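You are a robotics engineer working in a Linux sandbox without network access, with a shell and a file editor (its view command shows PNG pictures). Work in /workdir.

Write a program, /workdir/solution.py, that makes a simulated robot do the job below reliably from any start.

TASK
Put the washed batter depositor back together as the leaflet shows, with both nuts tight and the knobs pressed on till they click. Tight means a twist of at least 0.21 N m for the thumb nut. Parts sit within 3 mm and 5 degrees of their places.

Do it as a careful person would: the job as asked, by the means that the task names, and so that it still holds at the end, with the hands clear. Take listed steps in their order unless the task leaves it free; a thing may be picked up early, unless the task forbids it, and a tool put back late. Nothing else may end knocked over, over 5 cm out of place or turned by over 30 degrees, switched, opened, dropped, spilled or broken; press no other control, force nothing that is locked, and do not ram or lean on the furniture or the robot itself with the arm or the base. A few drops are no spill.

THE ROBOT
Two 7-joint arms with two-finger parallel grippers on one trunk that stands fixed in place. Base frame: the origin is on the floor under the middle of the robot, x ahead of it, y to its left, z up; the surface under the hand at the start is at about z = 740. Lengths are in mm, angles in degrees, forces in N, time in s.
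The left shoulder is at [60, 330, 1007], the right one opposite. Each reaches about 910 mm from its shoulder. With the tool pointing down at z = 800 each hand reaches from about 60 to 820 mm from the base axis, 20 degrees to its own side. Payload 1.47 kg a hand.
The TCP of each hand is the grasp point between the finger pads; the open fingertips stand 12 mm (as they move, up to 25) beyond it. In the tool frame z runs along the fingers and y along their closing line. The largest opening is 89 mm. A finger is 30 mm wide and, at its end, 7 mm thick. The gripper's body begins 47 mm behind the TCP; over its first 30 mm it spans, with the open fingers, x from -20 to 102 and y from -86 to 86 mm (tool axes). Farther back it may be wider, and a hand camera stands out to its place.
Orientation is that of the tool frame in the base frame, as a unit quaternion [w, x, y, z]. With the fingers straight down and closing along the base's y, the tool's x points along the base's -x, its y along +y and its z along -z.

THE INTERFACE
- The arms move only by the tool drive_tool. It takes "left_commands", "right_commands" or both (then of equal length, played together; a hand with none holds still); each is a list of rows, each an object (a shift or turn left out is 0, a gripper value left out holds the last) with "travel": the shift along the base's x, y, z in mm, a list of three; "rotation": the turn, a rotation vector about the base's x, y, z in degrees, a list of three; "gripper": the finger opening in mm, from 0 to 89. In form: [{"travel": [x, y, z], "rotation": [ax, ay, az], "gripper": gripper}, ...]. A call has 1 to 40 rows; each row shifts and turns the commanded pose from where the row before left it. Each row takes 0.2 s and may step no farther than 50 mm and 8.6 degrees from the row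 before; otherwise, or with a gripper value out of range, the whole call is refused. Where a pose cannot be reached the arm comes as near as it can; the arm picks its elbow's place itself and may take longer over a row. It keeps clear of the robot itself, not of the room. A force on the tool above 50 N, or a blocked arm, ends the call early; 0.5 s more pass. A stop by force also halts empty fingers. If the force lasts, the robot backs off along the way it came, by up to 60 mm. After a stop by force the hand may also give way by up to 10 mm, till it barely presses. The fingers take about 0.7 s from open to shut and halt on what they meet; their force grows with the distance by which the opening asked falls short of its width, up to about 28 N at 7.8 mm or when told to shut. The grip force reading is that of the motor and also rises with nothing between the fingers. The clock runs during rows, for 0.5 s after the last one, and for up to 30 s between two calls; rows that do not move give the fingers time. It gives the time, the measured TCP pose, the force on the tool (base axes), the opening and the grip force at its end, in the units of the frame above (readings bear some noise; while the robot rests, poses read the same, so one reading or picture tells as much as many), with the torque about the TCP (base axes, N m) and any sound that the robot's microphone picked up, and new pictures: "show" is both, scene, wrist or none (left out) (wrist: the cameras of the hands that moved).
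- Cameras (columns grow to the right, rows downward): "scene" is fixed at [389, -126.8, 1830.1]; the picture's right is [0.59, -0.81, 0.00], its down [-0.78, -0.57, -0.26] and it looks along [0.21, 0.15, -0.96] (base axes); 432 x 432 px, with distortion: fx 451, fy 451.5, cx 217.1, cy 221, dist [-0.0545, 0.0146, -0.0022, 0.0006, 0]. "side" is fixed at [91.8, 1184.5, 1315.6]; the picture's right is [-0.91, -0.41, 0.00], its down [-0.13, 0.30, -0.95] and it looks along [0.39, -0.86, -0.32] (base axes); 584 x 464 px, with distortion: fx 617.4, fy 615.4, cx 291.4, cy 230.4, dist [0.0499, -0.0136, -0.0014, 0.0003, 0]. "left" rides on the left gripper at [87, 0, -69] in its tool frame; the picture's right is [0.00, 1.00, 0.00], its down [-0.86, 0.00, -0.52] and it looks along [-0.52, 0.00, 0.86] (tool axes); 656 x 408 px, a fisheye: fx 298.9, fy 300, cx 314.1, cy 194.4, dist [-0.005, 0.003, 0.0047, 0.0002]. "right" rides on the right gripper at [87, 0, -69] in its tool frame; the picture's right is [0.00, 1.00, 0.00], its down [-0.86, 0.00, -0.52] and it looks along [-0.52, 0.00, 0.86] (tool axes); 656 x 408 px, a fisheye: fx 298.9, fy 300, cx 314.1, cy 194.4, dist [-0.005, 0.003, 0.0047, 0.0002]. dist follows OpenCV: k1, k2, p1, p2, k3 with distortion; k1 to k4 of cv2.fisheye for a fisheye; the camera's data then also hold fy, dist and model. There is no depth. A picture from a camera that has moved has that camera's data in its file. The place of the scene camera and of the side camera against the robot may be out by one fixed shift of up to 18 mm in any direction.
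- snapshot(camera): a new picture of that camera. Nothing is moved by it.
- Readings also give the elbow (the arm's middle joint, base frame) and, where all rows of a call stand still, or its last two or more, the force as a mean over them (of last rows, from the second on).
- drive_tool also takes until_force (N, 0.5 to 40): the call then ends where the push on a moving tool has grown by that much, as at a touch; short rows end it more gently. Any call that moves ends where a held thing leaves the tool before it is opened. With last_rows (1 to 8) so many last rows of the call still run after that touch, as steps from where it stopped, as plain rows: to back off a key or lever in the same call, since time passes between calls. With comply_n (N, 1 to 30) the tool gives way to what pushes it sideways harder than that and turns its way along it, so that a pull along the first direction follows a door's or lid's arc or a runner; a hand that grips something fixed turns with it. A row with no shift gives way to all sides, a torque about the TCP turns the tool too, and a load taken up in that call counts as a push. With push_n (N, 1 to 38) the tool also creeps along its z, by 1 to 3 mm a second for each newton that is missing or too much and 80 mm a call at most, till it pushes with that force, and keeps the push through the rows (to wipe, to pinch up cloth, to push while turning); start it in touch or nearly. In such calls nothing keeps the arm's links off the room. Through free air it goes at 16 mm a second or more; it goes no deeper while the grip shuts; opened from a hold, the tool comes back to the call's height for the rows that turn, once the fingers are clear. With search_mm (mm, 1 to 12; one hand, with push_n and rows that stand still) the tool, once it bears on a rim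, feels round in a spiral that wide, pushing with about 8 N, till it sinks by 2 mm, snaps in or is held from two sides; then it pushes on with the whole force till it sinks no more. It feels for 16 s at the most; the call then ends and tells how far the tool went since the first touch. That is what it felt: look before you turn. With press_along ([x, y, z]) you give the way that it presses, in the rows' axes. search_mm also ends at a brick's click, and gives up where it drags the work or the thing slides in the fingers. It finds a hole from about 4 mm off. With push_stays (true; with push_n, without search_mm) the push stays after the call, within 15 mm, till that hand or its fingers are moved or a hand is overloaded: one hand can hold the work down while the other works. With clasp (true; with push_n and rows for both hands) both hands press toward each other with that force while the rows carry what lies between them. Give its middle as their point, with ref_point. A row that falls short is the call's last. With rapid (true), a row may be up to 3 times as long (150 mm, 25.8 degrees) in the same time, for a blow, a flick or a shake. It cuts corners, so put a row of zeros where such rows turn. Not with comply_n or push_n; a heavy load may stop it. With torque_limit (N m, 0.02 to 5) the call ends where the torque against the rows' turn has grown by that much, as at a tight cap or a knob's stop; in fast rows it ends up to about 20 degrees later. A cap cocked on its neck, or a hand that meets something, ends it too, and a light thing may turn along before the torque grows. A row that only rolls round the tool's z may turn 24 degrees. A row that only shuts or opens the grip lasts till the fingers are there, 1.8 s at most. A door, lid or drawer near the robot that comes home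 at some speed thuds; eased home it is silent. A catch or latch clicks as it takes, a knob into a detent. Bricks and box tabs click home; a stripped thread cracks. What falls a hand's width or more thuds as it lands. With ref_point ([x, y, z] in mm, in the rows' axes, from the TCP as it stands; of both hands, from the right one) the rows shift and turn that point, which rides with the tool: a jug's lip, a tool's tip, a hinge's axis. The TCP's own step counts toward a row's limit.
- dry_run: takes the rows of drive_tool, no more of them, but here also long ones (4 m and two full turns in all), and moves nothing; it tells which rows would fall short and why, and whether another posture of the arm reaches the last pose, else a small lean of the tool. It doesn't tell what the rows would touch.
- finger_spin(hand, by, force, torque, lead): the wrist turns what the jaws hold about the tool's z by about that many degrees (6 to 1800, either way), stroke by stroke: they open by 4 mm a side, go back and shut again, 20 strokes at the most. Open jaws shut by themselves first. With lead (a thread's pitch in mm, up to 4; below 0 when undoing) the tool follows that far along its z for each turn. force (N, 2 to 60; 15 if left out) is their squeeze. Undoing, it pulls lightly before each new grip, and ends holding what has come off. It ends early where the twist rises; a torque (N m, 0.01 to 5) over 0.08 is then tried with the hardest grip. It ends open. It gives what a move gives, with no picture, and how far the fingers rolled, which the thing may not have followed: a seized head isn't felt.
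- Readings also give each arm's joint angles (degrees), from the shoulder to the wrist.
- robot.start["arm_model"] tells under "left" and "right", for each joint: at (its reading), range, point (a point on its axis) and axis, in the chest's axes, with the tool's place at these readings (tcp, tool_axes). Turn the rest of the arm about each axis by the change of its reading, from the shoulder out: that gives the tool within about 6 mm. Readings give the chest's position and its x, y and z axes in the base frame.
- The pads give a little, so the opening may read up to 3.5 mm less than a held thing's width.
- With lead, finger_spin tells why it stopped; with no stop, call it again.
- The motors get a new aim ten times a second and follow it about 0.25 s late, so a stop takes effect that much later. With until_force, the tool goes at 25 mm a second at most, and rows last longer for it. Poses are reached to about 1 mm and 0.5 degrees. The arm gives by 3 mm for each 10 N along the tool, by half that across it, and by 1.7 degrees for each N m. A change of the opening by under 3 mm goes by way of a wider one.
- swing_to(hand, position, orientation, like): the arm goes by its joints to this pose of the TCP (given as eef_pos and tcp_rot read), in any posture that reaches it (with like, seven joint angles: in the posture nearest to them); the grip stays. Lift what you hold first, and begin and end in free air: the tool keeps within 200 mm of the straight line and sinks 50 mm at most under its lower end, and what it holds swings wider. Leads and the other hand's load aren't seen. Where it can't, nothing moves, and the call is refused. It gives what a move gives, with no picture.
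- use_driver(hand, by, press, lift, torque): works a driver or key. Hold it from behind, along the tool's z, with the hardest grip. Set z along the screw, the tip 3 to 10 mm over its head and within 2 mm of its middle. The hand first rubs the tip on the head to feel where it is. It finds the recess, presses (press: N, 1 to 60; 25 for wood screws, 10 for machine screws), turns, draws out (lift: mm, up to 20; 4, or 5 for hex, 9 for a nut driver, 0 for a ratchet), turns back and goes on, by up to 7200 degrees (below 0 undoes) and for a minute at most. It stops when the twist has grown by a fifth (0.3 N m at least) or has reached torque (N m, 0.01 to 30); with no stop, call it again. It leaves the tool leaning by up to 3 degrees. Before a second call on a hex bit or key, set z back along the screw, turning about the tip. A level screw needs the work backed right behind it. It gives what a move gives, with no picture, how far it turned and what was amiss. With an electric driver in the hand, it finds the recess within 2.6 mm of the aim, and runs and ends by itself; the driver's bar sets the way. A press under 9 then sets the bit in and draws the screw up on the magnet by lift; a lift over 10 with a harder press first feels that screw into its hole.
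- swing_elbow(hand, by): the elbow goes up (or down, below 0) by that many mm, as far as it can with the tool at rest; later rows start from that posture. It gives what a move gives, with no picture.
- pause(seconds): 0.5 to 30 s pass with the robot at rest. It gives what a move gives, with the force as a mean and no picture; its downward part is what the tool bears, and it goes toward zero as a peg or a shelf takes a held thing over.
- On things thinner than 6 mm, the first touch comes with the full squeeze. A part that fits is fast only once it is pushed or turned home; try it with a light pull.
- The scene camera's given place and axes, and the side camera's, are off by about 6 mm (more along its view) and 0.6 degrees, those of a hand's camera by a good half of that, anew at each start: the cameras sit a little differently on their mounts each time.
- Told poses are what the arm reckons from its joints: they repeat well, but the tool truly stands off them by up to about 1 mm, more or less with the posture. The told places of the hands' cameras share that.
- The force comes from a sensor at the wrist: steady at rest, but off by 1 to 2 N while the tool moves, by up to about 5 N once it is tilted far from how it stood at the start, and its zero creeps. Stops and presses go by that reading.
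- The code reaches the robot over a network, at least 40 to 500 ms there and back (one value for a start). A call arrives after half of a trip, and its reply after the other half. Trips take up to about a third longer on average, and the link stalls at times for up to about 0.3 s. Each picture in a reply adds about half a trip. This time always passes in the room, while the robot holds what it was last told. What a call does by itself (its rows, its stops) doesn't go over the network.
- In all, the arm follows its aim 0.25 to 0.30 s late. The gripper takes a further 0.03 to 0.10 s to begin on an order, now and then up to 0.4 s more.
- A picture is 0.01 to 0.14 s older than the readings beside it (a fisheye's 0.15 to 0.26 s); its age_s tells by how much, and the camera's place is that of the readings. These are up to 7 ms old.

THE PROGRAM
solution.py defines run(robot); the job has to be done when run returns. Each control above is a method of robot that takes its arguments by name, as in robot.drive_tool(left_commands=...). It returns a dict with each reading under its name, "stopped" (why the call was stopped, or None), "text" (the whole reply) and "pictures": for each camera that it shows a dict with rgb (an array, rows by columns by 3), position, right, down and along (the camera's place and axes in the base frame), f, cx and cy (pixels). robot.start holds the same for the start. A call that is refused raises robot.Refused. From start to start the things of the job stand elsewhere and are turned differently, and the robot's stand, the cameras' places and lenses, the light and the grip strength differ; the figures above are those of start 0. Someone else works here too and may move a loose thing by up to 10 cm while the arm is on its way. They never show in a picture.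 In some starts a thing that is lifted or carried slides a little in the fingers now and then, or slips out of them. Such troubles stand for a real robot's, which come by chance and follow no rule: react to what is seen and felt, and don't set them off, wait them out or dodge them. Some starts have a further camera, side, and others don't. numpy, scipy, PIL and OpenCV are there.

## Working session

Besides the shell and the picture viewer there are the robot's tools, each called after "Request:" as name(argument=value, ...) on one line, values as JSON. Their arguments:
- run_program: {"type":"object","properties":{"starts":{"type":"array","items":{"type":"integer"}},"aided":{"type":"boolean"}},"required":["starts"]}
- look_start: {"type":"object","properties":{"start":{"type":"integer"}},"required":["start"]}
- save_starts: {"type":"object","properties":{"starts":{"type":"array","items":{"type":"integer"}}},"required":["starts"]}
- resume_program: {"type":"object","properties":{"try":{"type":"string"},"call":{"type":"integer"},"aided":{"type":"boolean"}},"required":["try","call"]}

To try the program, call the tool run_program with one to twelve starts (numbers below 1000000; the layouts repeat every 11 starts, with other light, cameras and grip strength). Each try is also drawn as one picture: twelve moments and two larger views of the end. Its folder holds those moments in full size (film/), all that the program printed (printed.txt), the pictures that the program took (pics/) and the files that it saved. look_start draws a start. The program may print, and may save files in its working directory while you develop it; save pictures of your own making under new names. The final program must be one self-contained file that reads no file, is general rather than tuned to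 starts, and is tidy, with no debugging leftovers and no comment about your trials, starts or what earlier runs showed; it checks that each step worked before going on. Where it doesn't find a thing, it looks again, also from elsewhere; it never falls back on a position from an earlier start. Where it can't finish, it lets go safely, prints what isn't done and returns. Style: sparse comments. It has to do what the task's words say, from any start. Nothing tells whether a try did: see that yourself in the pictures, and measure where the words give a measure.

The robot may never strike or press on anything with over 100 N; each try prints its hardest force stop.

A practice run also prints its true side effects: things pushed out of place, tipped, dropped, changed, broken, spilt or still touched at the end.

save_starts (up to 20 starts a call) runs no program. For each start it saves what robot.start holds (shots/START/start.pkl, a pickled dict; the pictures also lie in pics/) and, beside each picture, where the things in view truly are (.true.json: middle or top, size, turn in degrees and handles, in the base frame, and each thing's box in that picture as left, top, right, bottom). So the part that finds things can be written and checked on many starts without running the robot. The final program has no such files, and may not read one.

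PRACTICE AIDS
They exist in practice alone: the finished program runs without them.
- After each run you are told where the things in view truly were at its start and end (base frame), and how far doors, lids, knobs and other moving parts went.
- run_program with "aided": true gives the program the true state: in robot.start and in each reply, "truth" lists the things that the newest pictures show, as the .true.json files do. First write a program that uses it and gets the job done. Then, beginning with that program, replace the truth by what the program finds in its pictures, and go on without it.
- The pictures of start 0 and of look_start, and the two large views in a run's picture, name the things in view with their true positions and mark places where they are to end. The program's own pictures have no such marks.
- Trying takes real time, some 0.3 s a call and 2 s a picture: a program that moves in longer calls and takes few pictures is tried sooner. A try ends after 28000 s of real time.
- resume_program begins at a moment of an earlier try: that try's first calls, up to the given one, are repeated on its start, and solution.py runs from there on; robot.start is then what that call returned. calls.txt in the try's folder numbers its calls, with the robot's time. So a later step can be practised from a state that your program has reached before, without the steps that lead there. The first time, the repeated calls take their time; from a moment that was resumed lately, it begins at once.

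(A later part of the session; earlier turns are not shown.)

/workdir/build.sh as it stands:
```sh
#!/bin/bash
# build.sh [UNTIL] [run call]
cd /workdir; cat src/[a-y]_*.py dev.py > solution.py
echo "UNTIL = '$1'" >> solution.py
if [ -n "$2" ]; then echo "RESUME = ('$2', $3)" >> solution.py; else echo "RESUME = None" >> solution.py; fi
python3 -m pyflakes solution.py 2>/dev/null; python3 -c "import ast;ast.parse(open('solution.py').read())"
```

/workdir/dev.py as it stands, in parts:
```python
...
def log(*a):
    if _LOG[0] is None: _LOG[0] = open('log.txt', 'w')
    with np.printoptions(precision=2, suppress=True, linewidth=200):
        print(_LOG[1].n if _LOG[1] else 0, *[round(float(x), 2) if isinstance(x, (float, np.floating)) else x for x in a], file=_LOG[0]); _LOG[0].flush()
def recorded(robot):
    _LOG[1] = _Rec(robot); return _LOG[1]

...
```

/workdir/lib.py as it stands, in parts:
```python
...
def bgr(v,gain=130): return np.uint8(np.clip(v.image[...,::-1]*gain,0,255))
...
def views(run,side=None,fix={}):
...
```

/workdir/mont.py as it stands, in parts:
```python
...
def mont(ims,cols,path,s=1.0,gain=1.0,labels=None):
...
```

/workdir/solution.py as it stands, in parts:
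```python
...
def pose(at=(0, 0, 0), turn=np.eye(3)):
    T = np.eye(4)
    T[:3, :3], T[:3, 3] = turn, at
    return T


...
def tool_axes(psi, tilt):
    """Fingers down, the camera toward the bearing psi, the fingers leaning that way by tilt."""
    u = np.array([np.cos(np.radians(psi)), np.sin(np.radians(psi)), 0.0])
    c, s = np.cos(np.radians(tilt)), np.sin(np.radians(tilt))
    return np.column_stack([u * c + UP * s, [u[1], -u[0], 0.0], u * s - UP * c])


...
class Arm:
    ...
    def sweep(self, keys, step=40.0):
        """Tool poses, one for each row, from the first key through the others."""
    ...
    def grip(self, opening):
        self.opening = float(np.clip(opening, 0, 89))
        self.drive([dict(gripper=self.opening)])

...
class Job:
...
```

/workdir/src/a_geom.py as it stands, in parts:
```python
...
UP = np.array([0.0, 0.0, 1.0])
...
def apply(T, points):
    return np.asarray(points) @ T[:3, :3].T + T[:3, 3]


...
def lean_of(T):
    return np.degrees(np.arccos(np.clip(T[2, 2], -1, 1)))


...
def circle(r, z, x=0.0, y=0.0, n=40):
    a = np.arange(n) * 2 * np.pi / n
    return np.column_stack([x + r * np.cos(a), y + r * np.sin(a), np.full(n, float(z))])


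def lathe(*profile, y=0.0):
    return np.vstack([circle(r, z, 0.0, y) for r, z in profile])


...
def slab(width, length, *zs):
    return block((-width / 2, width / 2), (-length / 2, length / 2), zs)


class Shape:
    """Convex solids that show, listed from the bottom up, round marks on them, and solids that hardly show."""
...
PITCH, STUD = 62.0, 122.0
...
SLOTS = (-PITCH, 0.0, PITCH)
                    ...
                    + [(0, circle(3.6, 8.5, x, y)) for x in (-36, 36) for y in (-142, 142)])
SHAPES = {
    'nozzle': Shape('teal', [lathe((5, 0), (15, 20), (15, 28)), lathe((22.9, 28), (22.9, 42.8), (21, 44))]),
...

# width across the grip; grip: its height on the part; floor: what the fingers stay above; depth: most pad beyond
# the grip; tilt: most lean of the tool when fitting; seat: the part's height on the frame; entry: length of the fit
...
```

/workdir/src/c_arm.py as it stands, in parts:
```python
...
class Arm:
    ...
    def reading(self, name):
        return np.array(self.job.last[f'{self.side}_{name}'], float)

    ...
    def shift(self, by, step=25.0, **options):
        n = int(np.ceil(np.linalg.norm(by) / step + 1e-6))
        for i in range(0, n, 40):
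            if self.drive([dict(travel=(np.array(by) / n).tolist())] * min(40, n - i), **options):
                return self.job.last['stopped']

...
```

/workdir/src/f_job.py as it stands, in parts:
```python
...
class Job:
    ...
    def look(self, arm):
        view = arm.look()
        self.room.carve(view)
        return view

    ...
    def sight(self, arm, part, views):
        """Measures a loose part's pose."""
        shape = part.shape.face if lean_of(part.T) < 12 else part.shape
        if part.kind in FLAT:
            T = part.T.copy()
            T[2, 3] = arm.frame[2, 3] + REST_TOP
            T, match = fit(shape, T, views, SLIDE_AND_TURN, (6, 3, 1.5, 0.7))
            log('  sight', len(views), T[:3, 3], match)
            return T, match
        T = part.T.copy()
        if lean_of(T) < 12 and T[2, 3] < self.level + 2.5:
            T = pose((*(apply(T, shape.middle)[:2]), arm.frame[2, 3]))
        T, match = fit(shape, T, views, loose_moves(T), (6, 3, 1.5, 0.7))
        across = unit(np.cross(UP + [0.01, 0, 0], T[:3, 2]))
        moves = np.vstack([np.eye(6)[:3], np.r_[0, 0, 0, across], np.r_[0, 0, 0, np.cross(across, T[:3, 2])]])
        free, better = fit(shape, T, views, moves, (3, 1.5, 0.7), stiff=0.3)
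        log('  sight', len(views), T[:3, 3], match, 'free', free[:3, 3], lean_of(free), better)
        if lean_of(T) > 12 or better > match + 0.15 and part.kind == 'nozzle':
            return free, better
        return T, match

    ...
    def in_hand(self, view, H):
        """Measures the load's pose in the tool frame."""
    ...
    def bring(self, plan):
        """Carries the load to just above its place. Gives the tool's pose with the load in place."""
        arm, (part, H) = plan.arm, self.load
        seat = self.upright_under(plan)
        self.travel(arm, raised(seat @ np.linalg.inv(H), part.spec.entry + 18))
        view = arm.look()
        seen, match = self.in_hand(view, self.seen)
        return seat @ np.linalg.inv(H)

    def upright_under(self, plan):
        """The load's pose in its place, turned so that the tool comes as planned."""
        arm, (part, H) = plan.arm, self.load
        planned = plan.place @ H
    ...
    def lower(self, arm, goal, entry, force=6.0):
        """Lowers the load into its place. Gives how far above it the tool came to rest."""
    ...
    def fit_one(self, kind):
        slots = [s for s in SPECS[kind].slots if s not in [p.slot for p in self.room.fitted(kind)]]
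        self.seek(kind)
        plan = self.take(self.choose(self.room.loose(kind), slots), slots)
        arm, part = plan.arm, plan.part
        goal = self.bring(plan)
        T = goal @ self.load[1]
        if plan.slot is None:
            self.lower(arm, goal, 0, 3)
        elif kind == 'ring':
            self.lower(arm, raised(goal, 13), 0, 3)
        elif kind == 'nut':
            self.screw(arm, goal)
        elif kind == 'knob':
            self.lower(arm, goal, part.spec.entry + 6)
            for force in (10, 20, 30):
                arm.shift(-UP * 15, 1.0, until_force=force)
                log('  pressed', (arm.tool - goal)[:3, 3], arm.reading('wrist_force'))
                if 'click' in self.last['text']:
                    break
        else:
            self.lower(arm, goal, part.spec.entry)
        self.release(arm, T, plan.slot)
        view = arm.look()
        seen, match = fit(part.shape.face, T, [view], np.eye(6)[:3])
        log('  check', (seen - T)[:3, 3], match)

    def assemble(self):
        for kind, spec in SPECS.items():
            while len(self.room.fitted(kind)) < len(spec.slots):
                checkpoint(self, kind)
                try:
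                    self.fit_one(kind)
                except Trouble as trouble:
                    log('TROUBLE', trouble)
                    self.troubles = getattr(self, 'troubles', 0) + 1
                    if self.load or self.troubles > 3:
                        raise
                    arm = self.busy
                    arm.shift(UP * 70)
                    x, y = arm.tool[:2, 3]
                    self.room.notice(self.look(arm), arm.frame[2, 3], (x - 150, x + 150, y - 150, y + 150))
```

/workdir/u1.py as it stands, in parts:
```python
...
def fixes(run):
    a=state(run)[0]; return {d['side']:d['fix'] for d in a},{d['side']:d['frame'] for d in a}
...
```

View /workdir/v/a.png

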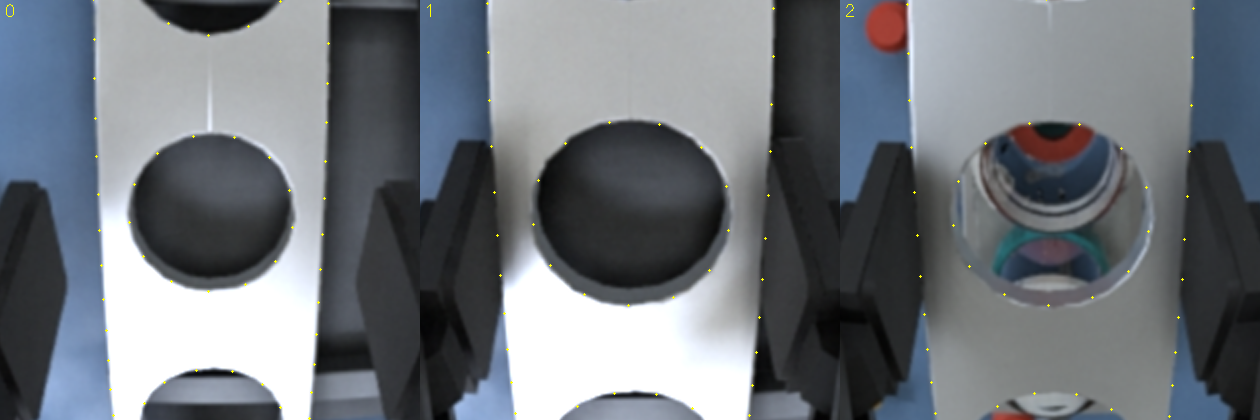

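```bash
cd /workdir && python3 - <<'E'
p='src/a_geom.py'; s=open(p).read()
a=s.index("SHAPES = {"); b=s.index("# width across")
s=s[:a]+'''RING = lathe((17.8, 0), (18.4, 0.6), (18.4, 5.2), (17.6, 6))
KNOB = lathe((12, 0.4), (12, 17.3), (8, 21))
SHAFT = lathe((7.5, 16), (7.5, 85))
PLATE_HOLES = [(0, circle(19.65, 8, 0, y)) for y in SLOTS]
SHAPES = {
    'nozzle': Shape('teal', [lathe((5, 0), (15, 20), (15, 28)), lathe((22.9, 28), (22.9, 42.8), (21, 44))],
                    face=Shape(None, [lathe((23.2, 27.8), (23.2, 43.5), (20.8, 44))],
                               [(0, circle(19.6, 41.6)), (0, circle(7.8, 30.4))])),
    'ring': Shape('red', [RING], face=Shape(None, [RING], [(0, circle(7.8, 5.9))])),
    'barrel': Shape('white', [lathe((23, 45), (23, 50))], faint=[lathe((19, 0), (19, 64))],
                    face=Shape(None, [lathe((23.2, 43.7), (23.2, 50))])),
    'plate': Shape('metal', [slab(54, 276, 8.0)], PLATE_HOLES, [slab(54, 276, 0.0)],
                   Shape(None, [slab(54, 276, 0.0, 8.0)], PLATE_HOLES + [(0, circle(4.6, 8, 0, y)) for y in (-STUD, STUD)])),
    'nut': Shape('yellow', [lathe((8, 0), (8, 6)), lathe((13.6, 6.5), (13.6, 18))],
                 face=Shape(None, [circle(13.6, 17.9)], [(0, circle(4, 17.9))])),
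    'piston': Shape('white', [lathe((15.5, 13), (15.5, 16)), SHAFT], faint=[lathe((15.5, 0), (15.5, 13)), lathe((4, 85), (4, 105))],
                    face=Shape(None, [lathe((15.4, 13.8), (15.4, 16.3)), SHAFT, lathe((4, 85), (4, 104.3)), circle(2.8, 104.8)])),
    'bar': Shape('dark', [slab(24, 160, 0.0, 8.0)],
                 face=Shape(None, [slab(24, 160, 0.0, 8.0)], [(0, circle(4.5, 8, 0, y)) for y in SLOTS])),
    'knob': Shape('red', [KNOB], face=Shape(None, [KNOB])),
}

'''+s[b:]
open(p,'w').write(s)
p='src/f_job.py'; s=open(p).read()
s=s.replace("""        seen, match = self.in_hand(view, self.seen)
""","""        seen, match = self.in_hand(view, self.seen)
        if np.linalg.norm(apply(seen, part.shape.all_points) - apply(self.seen, part.shape.all_points), axis=1).max() > 2.5 and match > 0.5:
            log('  SLID')
            H = seen @ np.linalg.inv(self.seen) @ H
            self.load, self.seen = (part, H), seen
""")
s=s.replace("""            self.lower(arm, goal, part.spec.entry + 6)
            for force in (10, 20, 30):
                arm.shift(-UP * 15, 1.0, until_force=force)
                log('  pressed', (arm.tool - goal)[:3, 3], arm.reading('wrist_force'))
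                if 'click' in self.last['text']:
                    break
""","""            self.lower(arm, goal, part.spec.entry + 3)
            for force in (12, 20, 30):
                if 'snap' in self.last['text']:
                    break
                arm.shift(-UP * 15, 1.0, until_force=force)
                log('  pressed', (arm.tool - goal)[:3, 3], arm.reading('wrist_force'))
""")
s=s.replace("""                    if self.load or self.troubles > 3:
                        raise
                    arm = self.busy
""","""                    arm = self.busy
                    if self.load or self.troubles > 3:
                        arm.look()
                        raise
""")
s=s.replace("if lean_of(T) > 12 or better > match + 0.15 and part.kind == 'nozzle':","if lean_of(T) > 12 or better > match + 0.2 and part.kind == 'nozzle':")
open(p,'w').write(s)
E
./build.sh none
```

```text
(no output)
```

Request:
run_program(starts=[0,1,3,4,5,6], aided=true)

```text
start 0: the program ran to its end; ended at 232 s after 125 calls; force stops 0; side effects: none; picture: runs/016_start0/film.png
truly, at the start (base frame, mm): nozzle middle [584.0, -50.0, 757.0], turned 10.0 degrees; seal ring middle [436.0, 208.0, 743.0], turned -164.0 degrees; barrel middle [502.0, 320.0, 772.0], turned 96.0 degrees; piston middle [505.0, 390.0, 792.0], turned -132.0 degrees; nozzle middle [537.0, 155.0, 762.0], turned 76.0 degrees; seal ring middle [446.0, -207.0, 743.0], turned 72.0 degrees; barrel middle [655.0, 441.0, 772.0], turned 47.0 degrees; piston middle [612.0, 361.0, 792.0], turned 122.0 degrees; nozzle middle [598.0, 49.0, 762.0], turned 139.0 degrees; seal ring middle [589.0, -5.0, 743.0], turned 10.0 degrees; barrel middle [736.0, 363.0, 772.0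], turned -138.0 degrees; piston middle [770.0, 143.0, 792.0], turned 53.0 degrees; clamp plate middle [678.0, -242.0, 760.0], turned 0.0 degrees; push bar middle [680.0, -315.0, 760.0], turned 6.0 degrees; knob middle [504.0, -138.0, 750.0], turned 168.0 degrees; knob middle [469.0, 96.0, 750.0], turned -28.0 degrees
truly, at the end (base frame, mm): nozzle middle [584.0, -50.0, 757.0], turned 10.0 degrees; seal ring middle [436.0, 208.0, 743.0], turned -164.0 degrees; barrel middle [502.0, 320.0, 772.0], turned 96.0 degrees; piston middle [505.0, 390.0, 792.0], turned -132.0 degrees; nozzle middle [679.0, 20.0, 800.0], turned 129.0 degrees; seal ring middle [446.0, -207.0, 743.0], turned 72.0 degrees; barrel middle [655.0, 441.0, 772.0], turned 47.0 degrees; piston middle [612.0, 361.0, 792.0], turned 122.0 degrees; nozzle middle [678.0, 82.0, 800.0], turned 42.0 degrees; seal ring middle [589.0, -5.0, 743.0], turned 10.0 degrees; barrel middle [736.0, 363.0, 772.0], turned -138.0 degrees; piston middle [770.0, 143.0, 792.0], turned 53.0 degrees; clamp plate middle [678.0, -242.0, 760.0], turned 0.0 degrees; push bar middle [680.0, -315.0, 760.0], turned 6.0 degrees; knob middle [504.0, -138.0, 750.0], turned 168.0 degrees; knob middle [469.0, 96.0, 750.0], turned -28.0 degrees
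Traceback (most recent call last):
  File "solution.py", line 1377, in run
    job.assemble()
    ~~~~~~~~~~~~^^
  File "solution.py", line 1289, in assemble
    self.fit_one(kind)
    ~~~~~~~~~~~~^^^^^^
  File "solution.py", line 1260, in fit_one
    plan = self.take(self.choose(self.room.loose(kind), slots), slots)
  File "solution.py", line 1159, in take
    raise Trouble('it is not where it was')
<run_path>.Trouble: it is not where it was

start 1: the program ran to its end; ended at 1096 s after 626 calls; force stops 0; side effects: none; picture: runs/016_start1/film.png
truly, at the start (base frame, mm): nozzle middle [736.0, 509.0, 762.0], turned -55.0 degrees; seal ring middle [422.0, 70.0, 743.0], turned -41.0 degrees; barrel middle [808.0, 253.0, 772.0], turned -72.0 degrees; piston middle [514.0, 345.0, 792.0], turned -22.0 degrees; nozzle middle [557.0, 172.0, 762.0], turned -91.0 degrees; seal ring middle [614.0, 169.0, 743.0], turned 118.0 degrees; barrel middle [595.0, 559.0, 772.0], turned 148.0 degrees; piston middle [601.0, 452.0, 792.0], turned 102.0 degrees; nozzle middle [572.0, 243.0, 762.0], turned 39.0 degrees; seal ring middle [576.0, 288.0, 743.0], turned -164.0 degrees; barrel middle [449.0, 294.0, 772.0], turned 9.0 degrees; piston middle [445.0, 500.0, 792.0], turned -28.0 degrees; clamp plate middle [678.0, -142.0, 760.0], turned 0.0 degrees; push bar middle [660.0, -212.0, 760.0], turned 6.0 degrees; knob middle [593.0, 104.0, 750.0], turned -117.0 degrees; knob middle [542.0, -7.0, 750.0], turned -172.0 degrees
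truly, at the end (base frame, mm): nozzle middle [678.0, 182.0, 800.0], turned -145.0 degrees; seal ring middle [677.0, 59.0, 812.0], turned -64.0 degrees; barrel middle [678.0, 58.0, 847.0], turned -168.0 degrees; piston middle [514.0, 345.0, 792.0], turned -22.0 degrees; nozzle middle [678.0, 121.0, 800.0], turned 104.0 degrees; seal ring middle [614.0, 171.0, 743.0], turned 118.0 degrees; barrel middle [678.0, 182.0, 841.0], turned 111.0 degrees; piston middle [601.0, 452.0, 792.0], turned 102.0 degrees; nozzle middle [678.0, 59.0, 800.0], turned 145.0 degrees; seal ring middle [576.0, 288.0, 743.0], turned -164.0 degrees; barrel middle [678.0, 121.0, 841.0], turned -6.0 degrees; piston middle [445.0, 500.0, 792.0], turned -28.0 degrees; clamp plate middle [679.0, 121.0, 869.0], turned -90.0 degrees; push bar middle [660.0, -212.0, 760.0], turned 6.0 degrees; knob middle [593.0, 104.0, 750.0], turned -117.0 degrees; knob middle [542.0, -7.0, 750.0], turned -172.0 degrees
Traceback (most recent call last):
  File "solution.py", line 1377, in run
    job.assemble()
    ~~~~~~~~~~~~^^
  File "solution.py", line 1289, in assemble
    self.fit_one(kind)
    ~~~~~~~~~~~~^^^^^^
  File "solution.py", line 1260, in fit_one
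    plan = self.take(self.choose(self.room.loose(kind), slots), slots)
                     ~~~~~~~~~~~^^^^^^^^^^^^^^^^^^^^^^^^^^^^^^
  File "solution.py", line 1101, in choose
    raise Trouble('no way to take it')
<run_path>.Trouble: no way to take it

start 3: the program ran to its end; ended at 844 s after 392 calls; force stops 0; side effects: dp nut0 is still touched; picture: runs/016_start3/film.png
truly, at the start (base frame, mm): nozzle middle [578.0, -95.0, 768.0], turned 97.0 degrees; seal ring middle [513.0, -103.0, 743.0], turned 115.0 degrees; barrel middle [683.0, 338.0, 772.0], turned 109.0 degrees; piston middle [417.0, -39.0, 792.0], turned -129.0 degrees; nozzle middle [795.0, 53.0, 762.0], turned -32.0 degrees; seal ring middle [508.0, -405.0, 743.0], turned 140.0 degrees; barrel middle [620.0, 202.0, 772.0], turned 176.0 degrees; piston middle [402.0, 183.0, 792.0], turned 89.0 degrees; nozzle middle [747.0, 218.0, 762.0], turned 160.0 degrees; seal ring middle [593.0, -101.0, 743.0], turned 180.0 degrees; barrel middle [475.0, 115.0, 772.0], turned 138.0 degrees; piston middle [860.0, 248.0, 792.0], turned 113.0 degrees; clamp plate middle [678.0, -392.0, 760.0], turned 0.0 degrees; push bar middle [654.0, -462.0, 760.0], turned 7.0 degrees; knob middle [568.0, 13.0, 750.0], turned -173.0 degrees; knob middle [588.0, -316.0, 750.0], turned -19.0 degrees
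truly, at the end (base frame, mm): nozzle middle [678.0, -192.0, 800.0], turned 142.0 degrees; seal ring middle [678.0, -192.0, 812.0], turned 24.0 degrees; barrel middle [678.0, -68.0, 847.0], turned 49.0 degrees; piston middle [417.0, -39.0, 792.0], turned -129.0 degrees; nozzle middle [678.0, -129.0, 800.0], turned -98.0 degrees; seal ring middle [677.0, -129.0, 812.0], turned 48.0 degrees; barrel middle [678.0, -129.0, 847.0], turned -169.0 degrees; piston middle [402.0, 183.0, 792.0], turned 89.0 degrees; nozzle middle [678.0, -68.0, 800.0], turned 99.0 degrees; seal ring middle [678.0, -68.0, 812.0], turned 105.0 degrees; barrel middle [678.0, -192.0, 847.0], turned 160.0 degrees; piston middle [860.0, 248.0, 792.0], turned 113.0 degrees; clamp plate middle [678.0, -130.0, 869.0], turned 90.0 degrees; push bar middle [654.0, -462.0, 760.0], turned 7.0 degrees; knob middle [568.0, 13.0, 750.0], turned -173.0 degrees; knob middle [588.0, -316.0, 750.0], turned -19.0 degrees
y", line 1377, in run
    job.assemble()
    ~~~~~~~~~~~~^^
  File "solution.py", line 1289, in assemble
    self.fit_one(kind)
    ~~~~~~~~~~~~^^^^^^
  File "solution.py", line 1262, in fit_one
    goal = self.bring(plan)
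  File "solution.py", line 1209, in bring
    self.travel(arm, raised(seat @ np.linalg.inv(H), part.spec.entry + 18))
    ~~~~~~~~~~~^^^^^^^^^^^^^^^^^^^^^^^^^^^^^^^^^^^^^^^^^^^^^^^^^^^^^^^^^^^^
  File "solution.py", line 942, in travel
    keys = self.route(arm, goal)
  File "solution.py", line 935, in route
    raise Trouble('no clear way')
<run_path>.Trouble: no clear way

start 4: the program ran to its end; ended at 450 s after 286 calls; force stops 0; side effects: none; picture: runs/016_start4/film.png
truly, at the start (base frame, mm): nozzle middle [486.0, 3.0, 762.0], turned 80.0 degrees; seal ring middle [491.0, -183.0, 743.0], turned -8.0 degrees; barrel middle [506.0, 99.0, 772.0], turned -45.0 degrees; piston middle [809.0, 269.0, 792.0], turned -174.0 degrees; nozzle middle [526.0, 338.0, 762.0], turned 178.0 degrees; seal ring middle [464.0, 181.0, 743.0], turned 2.0 degrees; barrel middle [737.0, 316.0, 772.0], turned 157.0 degrees; piston middle [732.0, 397.0, 792.0], turned -72.0 degrees; nozzle middle [735.0, 119.0, 762.0], turned -141.0 degrees; seal ring middle [437.0, 254.0, 743.0], turned -102.0 degrees; barrel middle [628.0, 304.0, 772.0], turned -91.0 degrees; piston middle [523.0, 402.0, 792.0], turned -2.0 degrees; clamp plate middle [678.0, -292.0, 760.0], turned 0.0 degrees; push bar middle [702.0, -358.0, 760.0], turned 2.0 degrees; knob middle [634.0, -206.0, 750.0], turned 84.0 degrees; knob middle [777.0, -149.0, 750.0], turned 52.0 degrees
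truly, at the end (base frame, mm): nozzle middle [678.0, 32.0, 800.0], turned -17.0 degrees; seal ring middle [678.0, -92.0, 812.0], turned -155.0 degrees; barrel middle [506.0, 99.0, 772.0], turned -45.0 degrees; piston middle [809.0, 269.0, 792.0], turned -174.0 degrees; nozzle middle [678.0, -30.0, 800.0], turned -146.0 degrees; seal ring middle [677.0, -30.0, 812.0], turned 56.0 degrees; barrel middle [803.0, 332.0, 762.0], turned 118.0 degrees; piston middle [732.0, 397.0, 792.0], turned -72.0 degrees; nozzle middle [678.0, -91.0, 800.0], turned -96.0 degrees; seal ring middle [678.0, 33.0, 812.0], turned 120.0 degrees; barrel middle [628.0, 304.0, 772.0], turned -91.0 degrees; piston middle [523.0, 402.0, 792.0], turned -2.0 degrees; clamp plate middle [678.0, -292.0, 760.0], turned 0.0 degrees; push bar middle [702.0, -358.0, 760.0], turned 2.0 degrees; knob middle [634.0, -206.0, 750.0], turned 84.0 degrees; knob middle [777.0, -149.0, 750.0], turned 52.0 degrees
ind)
    ~~~~~~~~~~~~^^^^^^
  File "solution.py", line 1262, in fit_one
    goal = self.bring(plan)
  File "solution.py", line 1209, in bring
    self.travel(arm, raised(seat @ np.linalg.inv(H), part.spec.entry + 18))
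    ~~~~~~~~~~~^^^^^^^^^^^^^^^^^^^^^^^^^^^^^^^^^^^^^^^^^^^^^^^^^^^^^^^^^^^^
  File "solution.py", line 943, in travel
    self.glide(arm, keys[:2])
    ~~~~~~~~~~^^^^^^^^^^^^^^^
  File "solution.py", line 966, in glide
    raise Trouble(self.last['stopped'])
<run_path>.Trouble: stopped in row 6 (left hand): the held thing left the tool; the commanded pose is now the measured one

start 5: the program ran to its end; ended at 480 s after 263 calls; force stops 0; side effects: none; picture: runs/016_start5/film.png
truly, at the start (base frame, mm): nozzle middle [615.0, 232.0, 762.0], turned 73.0 degrees; seal ring middle [788.0, 28.0, 743.0], turned -160.0 degrees; barrel middle [536.0, 135.0, 772.0], turned 66.0 degrees; piston middle [446.0, 245.0, 792.0], turned 101.0 degrees; nozzle middle [761.0, 104.0, 762.0], turned -167.0 degrees; seal ring middle [777.0, 265.0, 743.0], turned 145.0 degrees; barrel middle [537.0, 254.0, 772.0], turned 84.0 degrees; piston middle [651.0, 478.0, 792.0], turned -56.0 degrees; nozzle middle [754.0, 251.0, 762.0], turned 139.0 degrees; seal ring middle [568.0, 421.0, 743.0], turned -85.0 degrees; barrel middle [664.0, 616.0, 772.0], turned 91.0 degrees; piston middle [822.0, 411.0, 792.0], turned -31.0 degrees; clamp plate middle [678.0, -142.0, 760.0], turned 0.0 degrees; push bar middle [658.0, -207.0, 760.0], turned 1.0 degrees; knob middle [449.0, 149.0, 750.0], turned 175.0 degrees; knob middle [598.0, -64.0, 750.0], turned -50.0 degrees
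truly, at the end (base frame, mm): nozzle middle [678.0, 183.0, 800.0], turned -38.0 degrees; seal ring middle [788.0, 28.0, 743.0], turned -160.0 degrees; barrel middle [536.0, 135.0, 772.0], turned 66.0 degrees; piston middle [446.0, 245.0, 792.0], turned 101.0 degrees; nozzle middle [678.0, 59.0, 800.0], turned 74.0 degrees; seal ring middle [678.0, 121.0, 812.0], turned 63.0 degrees; barrel middle [537.0, 254.0, 772.0], turned 84.0 degrees; piston middle [651.0, 478.0, 792.0], turned -56.0 degrees; nozzle middle [678.0, 121.0, 800.0], turned 169.0 degrees; seal ring middle [678.0, 59.0, 812.0], turned -113.0 degrees; barrel middle [664.0, 616.0, 772.0], turned 91.0 degrees; piston middle [822.0, 411.0, 792.0], turned -31.0 degrees; clamp plate middle [678.0, -142.0, 760.0], turned 0.0 degrees; push bar middle [658.0, -207.0, 760.0], turned 1.0 degrees; knob middle [449.0, 149.0, 750.0], turned 175.0 degrees; knob middle [598.0, -64.0, 750.0], turned -50.0 degrees
Traceback (most recent call last):
  File "solution.py", line 1377, in run
    job.assemble()
    ~~~~~~~~~~~~^^
  File "solution.py", line 1289, in assemble
    self.fit_one(kind)
    ~~~~~~~~~~~~^^^^^^
  File "solution.py", line 1260, in fit_one
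    plan = self.take(self.choose(self.room.loose(kind), slots), slots)
  File "solution.py", line 1159, in take
    raise Trouble('it is not where it was')
<run_path>.Trouble: it is not where it was

start 6: the program ran to its end; ended at 775 s after 396 calls; force stops 0; side effects: none; picture: runs/016_start6/film.png
truly, at the start (base frame, mm): nozzle middle [476.0, 123.0, 762.0], turned 135.0 degrees; seal ring middle [742.0, -88.0, 743.0], turned 90.0 degrees; barrel middle [775.0, 325.0, 772.0], turned 118.0 degrees; piston middle [695.0, 330.0, 792.0], turned -175.0 degrees; nozzle middle [566.0, -18.0, 762.0], turned 59.0 degrees; seal ring middle [583.0, 288.0, 743.0], turned 72.0 degrees; barrel middle [700.0, 395.0, 772.0], turned 99.0 degrees; piston middle [613.0, 482.0, 792.0], turned 148.0 degrees; nozzle middle [627.0, 360.0, 762.0], turned 111.0 degrees; seal ring middle [516.0, 225.0, 743.0], turned 89.0 degrees; barrel middle [835.0, 187.0, 772.0], turned -159.0 degrees; piston middle [481.0, 296.0, 792.0], turned 116.0 degrees; clamp plate middle [678.0, -292.0, 760.0], turned 0.0 degrees; push bar middle [678.0, -358.0, 760.0], turned -2.0 degrees; knob middle [778.0, -217.0, 750.0], turned 29.0 degrees; knob middle [828.0, -131.0, 750.0], turned -141.0 degrees
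truly, at the end (base frame, mm): nozzle middle [679.0, 32.0, 800.0], turned 45.0 degrees; seal ring middle [679.0, -92.0, 812.0], turned 17.0 degrees; barrel middle [679.0, -31.0, 847.0], turned 103.0 degrees; piston middle [695.0, 330.0, 792.0], turned -175.0 degrees; nozzle middle [679.0, -92.0, 800.0], turned 103.0 degrees; seal ring middle [678.0, 32.0, 812.0], turned 56.0 degrees; barrel middle [679.0, 32.0, 847.0], turned 9.0 degrees; piston middle [613.0, 482.0, 792.0], turned 148.0 degrees; nozzle middle [679.0, -30.0, 800.0], turned 36.0 degrees; seal ring middle [679.0, -30.0, 812.0], turned 106.0 degrees; barrel middle [679.0, -93.0, 847.0], turned 148.0 degrees; piston middle [481.0, 296.0, 792.0], turned 116.0 degrees; clamp plate middle [678.0, -30.0, 869.0], turned 90.0 degrees; push bar middle [678.0, -358.0, 760.0], turned -2.0 degrees; knob middle [778.0, -217.0, 750.0], turned 29.0 degrees; knob middle [828.0, -131.0, 750.0], turned -141.0 degrees
Traceback (most recent call last):
  File "solution.py", line 1377, in run
    job.assemble()
    ~~~~~~~~~~~~^^
  File "solution.py", line 1289, in assemble
    self.fit_one(kind)
    ~~~~~~~~~~~~^^^^^^
  File "solution.py", line 1260, in fit_one
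    plan = self.take(self.choose(self.room.loose(kind), slots), slots)
                     ~~~~~~~~~~~^^^^^^^^^^^^^^^^^^^^^^^^^^^^^^
  File "solution.py", line 1101, in choose
    raise Trouble('no way to take it')
<run_path>.Trouble: no way to take it
```

```bash
cd /workdir; cat > L <<'E'
#!/bin/bash
# L run [n]: brief log
r=$(ls -d runs/$1* | tail -1)
grep -v "^[0-9]*     \|^  \|flat \[\|^$" $r/log.txt | cut -c1-170 | tail -${2:-60}
E
echo == 0; ./L 016_start0 16; echo == 1;  ./L 016_start1 400 | awk '$1>140 && $1<290' | grep -v "in hand"; ./L 016_start1 5
```

```text
== 0
109 TROUBLE it is not where it was
111 CHECKPOINT nozzle 2 211.3
111 plan nozzle [569.28 -60.84 762.21] 0.0 right 0.67 [0. 0.] 57 -62.0 [67.5  0. ]
114   sight 1 [569.3  -60.93 740.22] 0.14 free [569.68 -60.7  742.73] 0.28 0.15
114 TROUBLE it is not where it was
116 CHECKPOINT nozzle 2 218.5
116 plan nozzle [569.28 -60.84 762.21] 0.0 right 0.67 [0. 0.] 57 -62.0 [67.5  0. ]
119   sight 1 [567.86 -60.19 740.22] 0.16 free [567.7  -59.55 740.93] 0.69 0.16
119 TROUBLE it is not where it was
121 CHECKPOINT nozzle 2 225.8
121 plan nozzle [569.28 -60.84 762.21] 0.0 right 0.67 [0. 0.] 57 -62.0 [67.5  0. ]
124   sight 1 [567.75 -59.78 740.22] 0.17 free [568.08 -59.78 742.26] 0.47 0.16
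124 TROUBLE it is not where it was
125 Traceback (most recent call last):
<run_path>.Trouble: it is not where it was
125 cpu 30.87
== 1
143   sight 2 [421.71  71.11 740.47] 0.84 free [422.03  72.34 738.66] 1.96 0.93
152   grip ring 37.2 6.7 [ 0.1  0.1 -0.1]
164   lowered [ 0.15 -0.3  -0.58] [ 0.  -0.1  0.6]
167   check [ 1.08  1.9  -1.85] 0.75
167 CHECKPOINT ring 1 296.2
167 plan ring [614.09 170.27 743.44] 0.0 left 2.36 [ 0. 12.] 48 0.0 [-120.   12.]
171   sight 1 [614.44 169.73 740.47] 0.79 free [613.17 169.8  737.52] 0.98 0.81
171 plan ring [614.44 169.73 743.47] 0.0 left 1.6 [ 0. 12.] 48 0.0 [-120.   12.]
174   sight 2 [614.55 169.56 740.47] 0.49 free [613.82 169.53 739.03] 2.6 0.57
188   grip ring 34.0 0.7 [ 0.4 -1.4  1.9]
200   lowered [ 0.57  0.46 -3.55] [ 0.  -0.3  2. ]
203   check [-4.92 -5.97 20.96] 0.44
203 CHECKPOINT ring 2 350.5
203 TROUBLE no way to take it
205 CHECKPOINT ring 2 354.8
205 plan ring [614.86 171.73 743.47] 0.0 left 2.33 [ 0. 12.] 48 62.0 [-112.5   12. ]
208   sight 1 [614.34 170.9  740.47] 0.75 free [612.97 170.97 737.33] 1.08 0.82
208 plan ring [614.34 170.9  743.47] 0.0 left 1.6 [ 0. 12.] 48 62.0 [-112.5   12. ]
211   sight 2 [614.43 170.8  740.47] 0.5 free [613.77 170.71 739.19] 2.82 0.55
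211 TROUBLE it has moved
213 CHECKPOINT ring 2 372.4
213 plan ring [614.34 170.9  743.47] 0.0 left 1.6 [ 0. 12.] 48 62.0 [-112.5   12. ]
216   sight 1 [614.57 170.82 740.47] 0.83 free [613.6  170.88 738.18] 0.65 0.81
216 plan ring [614.57 170.82 743.47] 0.0 left 1.6 [ 0. 12.] 48 62.0 [-112.5   12. ]
219   sight 2 [614.57 170.71 740.47] 0.52 free [614.3  170.57 739.97] 3.01 0.57
231   grip ring 34.0 0.1 [ 0.3 -0.8  1.4]
243   lowered [-0.31  0.08 -4.07] [-0.9  0.3  1.9]
246   check [-1.31 -4.03 15.17] 0.45
246 CHECKPOINT barrel 0 419.5
246 plan barrel [448.65 295.41 787.97] 0.0 left 0.09 [-112.5    0. ] 49 0.0 [-127.5    0. ]
249   sight 1 [448.67 295.32 740.47] 0.71 free [447.7  291.32 740.54] 5.16 0.91
249 plan barrel [448.67 295.32 787.97] 0.0 left 0.0 [-112.5    0. ] 49 0.0 [-127.5    0. ]
252   sight 2 [448.83 295.15 740.47] 0.73 free [449.29 295.71 740.13] 0.65 0.73
265   grip barrel 37.6 22.6 [-0.2  0.1  0.2]
276   lowered [ 0.85  0.49 -5.34] [-0.2 -0.1  0.3]
279   check [ 0.33  0.61 -5.38] 0.7
279 CHECKPOINT barrel 1 464.4
279 plan barrel [597.45 564.01 787.94] 0.0 left 0.33 [-82.5   0. ] 49 62.0 [-120.    0.]
282   sight 1 [595.47 561.28 740.47] 0.73 free [597.27 556.08 741.36] 6.41 0.96
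282 plan barrel [595.47 561.28 787.97] 0.0 left 0.0 [-82.5   0. ] 49 62.0 [-120.    0.]
285   sight 2 [595.51 560.45 740.47] 0.71 free [595.82 561.55 739.87] 1.06 0.73
625 CHECKPOINT nut 1 1092.9
625 TROUBLE no way to take it
626 Traceback (most recent call last):
<run_path>.Trouble: no way to take it
626 cpu 87.15
```

```bash
cd /workdir && ./C 016_start1 174 190; python3 - <<'E'
from u1 import *
run='016_start1'; fx,F=fixes(run); V={v.call:v for v in views(run,None,fx)}
mont([bgr(V[k]) for k in (171,174,188,167)],2,'v/a.png',labels=(171,174,188,167))
E
```

```text
174     drive l 2 {'show': 'wrist'} [617.9, 169.1, 784.3] F [-0.2, -0.1, 0.0] w 47.5 0.0 E 234  
174   sight 2 [614.55 169.56 740.47] 0.49 free [613.82 169.53 739.03] 2.6 0.57
175     drive l 2  [619.2, 169.7, 784.1] F [-0.1, 0.1, 0.1] w 47.5 0.1 E 234  
176     drive l 2  [618.2, 170.0, 784.0] F [0.1, -0.1, 0.0] w 47.5 0.1 E 234  
177     drive l 2  [619.3, 170.0, 784.2] F [-0.4, 0.3, 0.3] w 47.5 0.1 E 234  
178     drive l 2  [618.2, 168.9, 782.9] F [-0.1, -0.4, 0.3] w 47.5 0.1 E 234  
179     drive l 2  [619.2, 169.9, 784.2] F [-0.3, 0.1, 0.2] w 47.5 0.0 E 234  
180     drive l 3 {'until_force': 5} [619.5, 170.1, 772.9] F [-0.4, -0.3, 0.1] w 47.5 0.0 E 232  
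181     drive l 9 {'until_force': 3.0} [618.8, 170.2, 769.1] F [-0.3, -0.2, 0.8] w 47.5 0.4 E 231 stopped in row 6 (left hand): TOUCH 
182     drive l 2  [618.2, 169.3, 771.1] F [-0.1, -0.2, 0.2] w 47.5 0.1 E 232  
183     drive l 2  [619.2, 169.0, 771.0] F [0.0, 0.1, 0.1] w 47.5 0.2 E 231  
184     drive l 2  [619.2, 169.7, 771.3] F [0.2, -0.3, 0.1] w 47.5 0.2 E 231  
185     drive l 2  [618.1, 169.9, 771.6] F [-0.2, -0.1, 0.2] w 47.5 0.0 E 232  
186     drive l 2  [619.0, 169.9, 771.2] F [-0.1, 0.3, 0.0] w 47.5 0.0 E 233  
187     drive l 1  [619.1, 169.3, 772.0] F [0.2, -1.1, 1.7] w 34.0 0.7 E 233  
188     drive l 2 {'show': 'wrist'} [619.0, 169.4, 771.9] F [0.4, -1.4, 1.9] w 34.0 0.7 E 233  
188   grip ring 34.0 0.7 [ 0.4 -1.4  1.9]
188   in hand [0.09 0.14 0.15] 0.1 0.15
189     drive l 4  [618.3, 169.9, 801.6] F [-0.2, -0.2, 0.0] w 33.6 0.0 E 238  
190     drive l 5  [619.0, 169.2, 889.8] F [-0.3, -0.1, 0.2] w 33.6 0.0 E 259  
```

View /workdir/v/a.png

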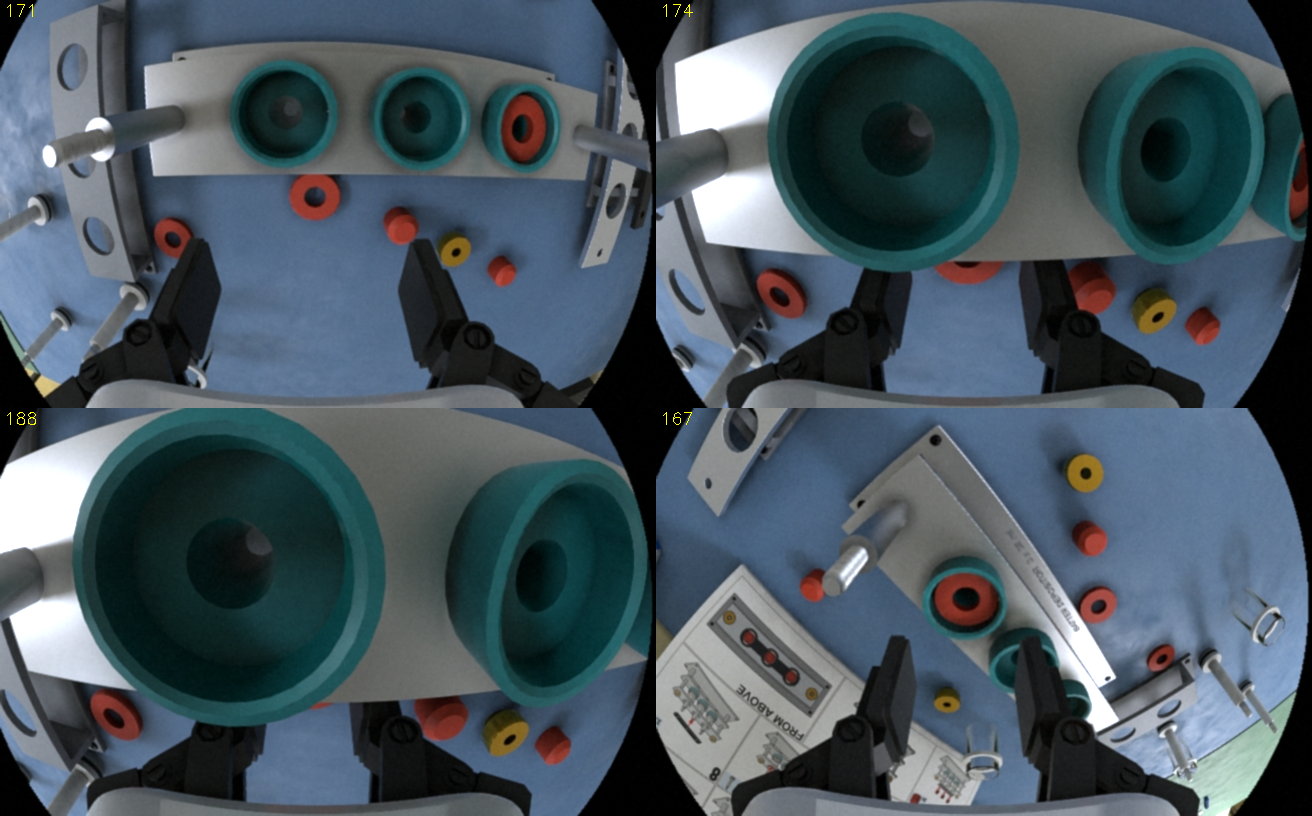

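```bash
cd /workdir && echo == 3; ./L 016_start3 400 | grep -v "in hand\|sight\|CHECKP" | cut -c1-130 | tail -48; echo == 5;  ./L 016_start5 22;  echo == 6;  ./L 016_start6 12; echo == 4;  ./C 016_start4 280
```

```text
== 3
179   check [-0.41  2.05 -2.65] 0.81
179 plan ring [ 507.31 -405.41  743.14] 0.0 right 0.6 [0. 0.] 48 0.0 [-90.   0.]
184 plan ring [ 507.32 -404.43  743.45] 0.0 right 0.0 [0. 0.] 48 0.0 [-90.   0.]
192   grip ring 36.4 8.6 [0.3 0.1 0.1]
203   lowered [ 0.16  0.2  -1.3 ] [ 0.3 -0.1  0.6]
206   check [ 0.19  1.76 -2.67] 0.8
206 plan ring [ 591.84 -100.53  743.45] 0.0 right 4.08 [-22.5  12. ] 48 62.0 [-67.5  12. ]
209 plan ring [ 591.9  -100.81  743.45] 0.0 right 0.57 [0. 6.] 48 62.0 [-75.   6.]
218   grip ring 37.2 11.3 [ 0.4 -0.2 -0.3]
230   lowered [ 0.17 -0.01 -1.34] [0.9 0.3 0.3]
233   check [ 0.88 -1.64  2.34] 0.64
233 plan barrel [681.31 338.29 787.64] 0.0 left 1.83 [ 0. 18.] 49 62.0 [-60.  18.]
239 plan barrel [681.33 338.58 787.33] 0.0 left 1.2 [ 0. 18.] 49 62.0 [-60.  18.]
247   grip barrel 37.9 27.4 [0.4 0.4 0.1]
259   lowered [ 0.19 -0.07  0.19] [0.4 0.5 0.7]
262   check [-0.37  0.14 -0.95] 0.86
262 plan barrel [618.32 202.9  787.64] 0.0 left 1.64 [-60.  24.] 49 0.0 [-45.  24.]
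265 plan barrel [619.69 202.81 787.33] 0.0 left 1.6 [-60.  24.] 49 0.0 [-45.  24.]
273   grip barrel 37.2 27.9 [0.2 0.4 0.5]
285   lowered [0.27 0.68 0.39] [0.2 0.8 0.5]
288   check [-0.19  0.94  0.55] 0.88
288 plan barrel [473.46 114.74 787.64] 0.0 left 2.69 [-82.5  36. ] 49 -62.0 [-60.  36.]
291 plan barrel [474.13 115.11 787.33] 0.0 left 2.4 [-82.5  36. ] 49 -62.0 [-60.  36.]
298   grip barrel 37.9 23.2 [-0.1  0.7  1. ]
310   lowered [ 0.72 -0.81  0.05] [-0.2  0.7  0.7]
313   check [ 0.82  0.74 -7.98] 0.59
313 plan plate [ 677.88 -391.43  764.14] 0.0 right 1.3 [0.09 0.  ] 65 0.0 [90.25  0.  ]
317 plan plate [ 677.43 -391.02  764.45] 0.0 right 0.8 [0.21 0.  ] 65 0.0 [90.25  0.  ]
324   grip plate 54.0 24.4 [ 1.1  0.  -0.5]
336   lowered [ 0.46 -0.27 -0.04] [ 0.4  0.1 -1.7]
339   check [ 0.53 -0.27  0.35] 0.72
339 plan nut [ 565.85 -199.33  749.14] 0.0 right 0.43 [90.  0.] 39 -122.0 [105.   0.]
343 plan nut [ 566.23 -198.55  749.45] 0.0 right 0.43 [90.  0.] 39 -122.0 [105.   0.]
358   grip nut 27.1 22.5 [ 0.6 -0.1 -0.2]
369   lowered [ 0.55 -0.1  -0.22] [ 0.5  0.  -0.1]
370   turned [ 0.55 -1.    6.68] [-0.05  0.1   0.03] [ 23.4  34.3 -22.1  81.3  13.2  66.9  74.8]
371   pulled [ 0.55 -1.    6.68] [-0.05  0.06  0.  ]
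372   spun [ 0.65 -0.3   3.58] None
373   spun [ 0.25 -0.8  -1.02] None
374   spun [ 0.05 -0.2  -1.42] the twist at the wrist rose to the torque asked for
377   check [-0.33  0.15 -0.7 ] 0.87
377 plan nut [ 771.87 -134.34  749.14] 0.0 right 17.3 [90. 36.] 34 None [75. 36.]
383 plan nut [ 772.21 -134.31  749.45] 0.0 right 13.56 [90. 36.] 34 None [75. 36.]
390   grip nut 27.6 22.8 [-0.8 -0.5  2.7]
391 TROUBLE no clear way
392 Traceback (most recent call last):
<run_path>.Trouble: no clear way
392 cpu 74.5
== 5
210   grip ring 37.2 7.7 [-0.4 -0.1 -0.2]
210   in hand [-0.07  0.03 -0.2 ] 0.02 0.94
215   in hand [ 0.26  0.   -0.2 ] 0.19 0.99
217   lowered [ 0.32 -0.15 -0.35] [ 0.2 -0.7  0.8]
220   check [ 2.05  2.53 -5.26] 0.79
220 CHECKPOINT ring 2 406.6
220 plan ring [787.17  28.26 742.32] 0.0 right 14.35 [75. 42.] 43 None [-45.  42.]
225   sight 1 [787.77  27.95 740.57] 1.0 free [787.78  27.96 740.34] 0.25 1.0
225 plan ring [787.77  27.95 743.57] 0.0 right 13.32 [75. 42.] 43 None [-45.  42.]
228   sight 2 [788.01  27.91 740.57] 0.93 free [788.06  27.93 740.55] 0.9 0.93
237   grip ring 33.9 0.0 [-1.   1.1  1.4]
237   in hand [ 0.38 -0.41 -0.07] 0.01 0.87
245   in hand [-0.41 -0.   -0.78] -0.01 0.0
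252   lowered [-0.69  0.19 -4.3 ] [0.  0.1 0.6]
255   check [0. 0. 0.] 0.0
255 CHECKPOINT ring 2 462.0
255 plan ring [454.79   0.21 743.57] 0.0 left 0.5 [0. 0.] 48 62.0 [-120.    0.]
262   sight 1 [454.79   0.21 739.32] 0.0 free [454.79   0.21 739.32] 0.0 0.0
262 TROUBLE it is not where it was
263 Traceback (most recent call last):
<run_path>.Trouble: it is not where it was
263 cpu 53.29
== 6
387   spun [ 0.31 -0.28 -2.17] None
388   spun [-0.19 -0.18 -2.37] the twist at the wrist rose to the torque asked for
391   check [-0.04  0.78 -0.37] 0.8
391 CHECKPOINT nut 1 767.0
391 TROUBLE no way to take it
393 CHECKPOINT nut 1 770.0
393 TROUBLE no way to take it
395 CHECKPOINT nut 1 773.4
395 TROUBLE no way to take it
396 Traceback (most recent call last):
<run_path>.Trouble: no way to take it
396 cpu 60.72
== 4
280     drive l 4 {'until_force': 5} [736.8, 314.7, 820.6] F [-0.2, 0.1, 0.0] w 49.0 0.1 E 299  
281     drive l 2  [737.0, 314.7, 817.4] F [0.2, 0.0, -0.3] w 49.0 0.0 E 297  
282     drive l 1  [737.1, 314.7, 817.7] F [0.2, 0.0, -0.1] w 38.0 27.9 E 298  
283     drive l 2 {'show': 'wrist'} [737.1, 314.7, 817.7] F [0.4, 0.0, -0.2] w 38.0 27.3 E 298  
283   grip barrel 38.0 27.3 [ 0.4  0.  -0.2]
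283   in hand [ 0.15 -0.    0.09] -0.39 0.84
284     drive l 4  [736.6, 314.7, 847.8] F [0.3, 0.1, -0.4] w 38.0 27.0 E 300  
285     drive l 6  [736.6, 313.9, 1000.8] F [0.3, 0.0, -0.1] w 29.3 0.1 E 316 stopped in row 6 (left hand): the held thing left the tool; the commanded pose is now the measured one ['heard: thud', 'stopped in row 6 (left hand): the held thing left the tool; the commanded pose is now the measured one']
285 TROUBLE stopped in row 6 (left hand): the held thing left the tool; the commanded pose is now the measured one
286     drive l 2 {'show': 'wrist'} [736.5, 314.0, 1000.6] F [0.3, 0.1, -0.1] w 29.3 0.0 E 316  
286 Traceback (most recent call last):
286 cpu 36.29
```

```bash
cd /workdir && cat > x_hand.py <<'E'
def run(robot):
    robot = recorded(robot); job = Job(robot); R, L = job.arms
    L.run(L.sweep([L.tool, pose((450, 180, 1000), tool_axes(0, 0))]))
    R.run(R.sweep([R.tool, pose((450, -80, 1100), tool_axes(-90, -45))]))
    L.grip(45)
    for psi in (0, -45, -90, -135, 0, 90):
        L.run(L.sweep([L.tool, pose((450, 180, 1000), tool_axes(psi, 0))]))
        R.look()
E
cat src/[a-y]_*.py dev.py x_hand.py > solution.py
```

```text
(no output)
```

Request:
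run_program(starts=[1], aided=true)

```text
start 1: the program ran to its end; ended at 38 s after 15 calls; force stops 0; side effects: none; picture: runs/017_start1/film.png
truly, at the start (base frame, mm): nozzle middle [736.0, 509.0, 762.0], turned -55.0 degrees; seal ring middle [422.0, 70.0, 743.0], turned -41.0 degrees; barrel middle [808.0, 253.0, 772.0], turned -72.0 degrees; piston middle [514.0, 345.0, 792.0], turned -22.0 degrees; nozzle middle [557.0, 172.0, 762.0], turned -91.0 degrees; seal ring middle [614.0, 169.0, 743.0], turned 118.0 degrees; barrel middle [595.0, 559.0, 772.0], turned 148.0 degrees; piston middle [601.0, 452.0, 792.0], turned 102.0 degrees; nozzle middle [572.0, 243.0, 762.0], turned 39.0 degrees; seal ring middle [576.0, 288.0, 743.0], turned -164.0 degrees; barrel middle [449.0, 294.0, 772.0], turned 9.0 degrees; piston middle [445.0, 500.0, 792.0], turned -28.0 degrees; clamp plate middle [678.0, -142.0, 760.0], turned 0.0 degrees; push bar middle [660.0, -212.0, 760.0], turned 6.0 degrees; knob middle [593.0, 104.0, 750.0], turned -117.0 degrees; knob middle [542.0, -7.0, 750.0], turned -172.0 degrees
truly, at the end (base frame, mm): nozzle middle [736.0, 509.0, 762.0], turned -55.0 degrees; seal ring middle [422.0, 70.0, 743.0], turned -41.0 degrees; barrel middle [808.0, 253.0, 772.0], turned -72.0 degrees; piston middle [514.0, 345.0, 792.0], turned -22.0 degrees; nozzle middle [557.0, 172.0, 762.0], turned -91.0 degrees; seal ring middle [614.0, 169.0, 743.0], turned 118.0 degrees; barrel middle [595.0, 559.0, 772.0], turned 148.0 degrees; piston middle [601.0, 452.0, 792.0], turned 102.0 degrees; nozzle middle [572.0, 243.0, 762.0], turned 39.0 degrees; seal ring middle [576.0, 288.0, 743.0], turned -164.0 degrees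; barrel middle [449.0, 294.0, 772.0], turned 9.0 degrees; piston middle [445.0, 500.0, 792.0], turned -28.0 degrees; clamp plate middle [678.0, -142.0, 760.0], turned 0.0 degrees; push bar middle [660.0, -212.0, 760.0], turned 6.0 degrees; knob middle [593.0, 104.0, 750.0], turned -117.0 degrees; knob middle [542.0, -7.0, 750.0], turned -172.0 degrees
```

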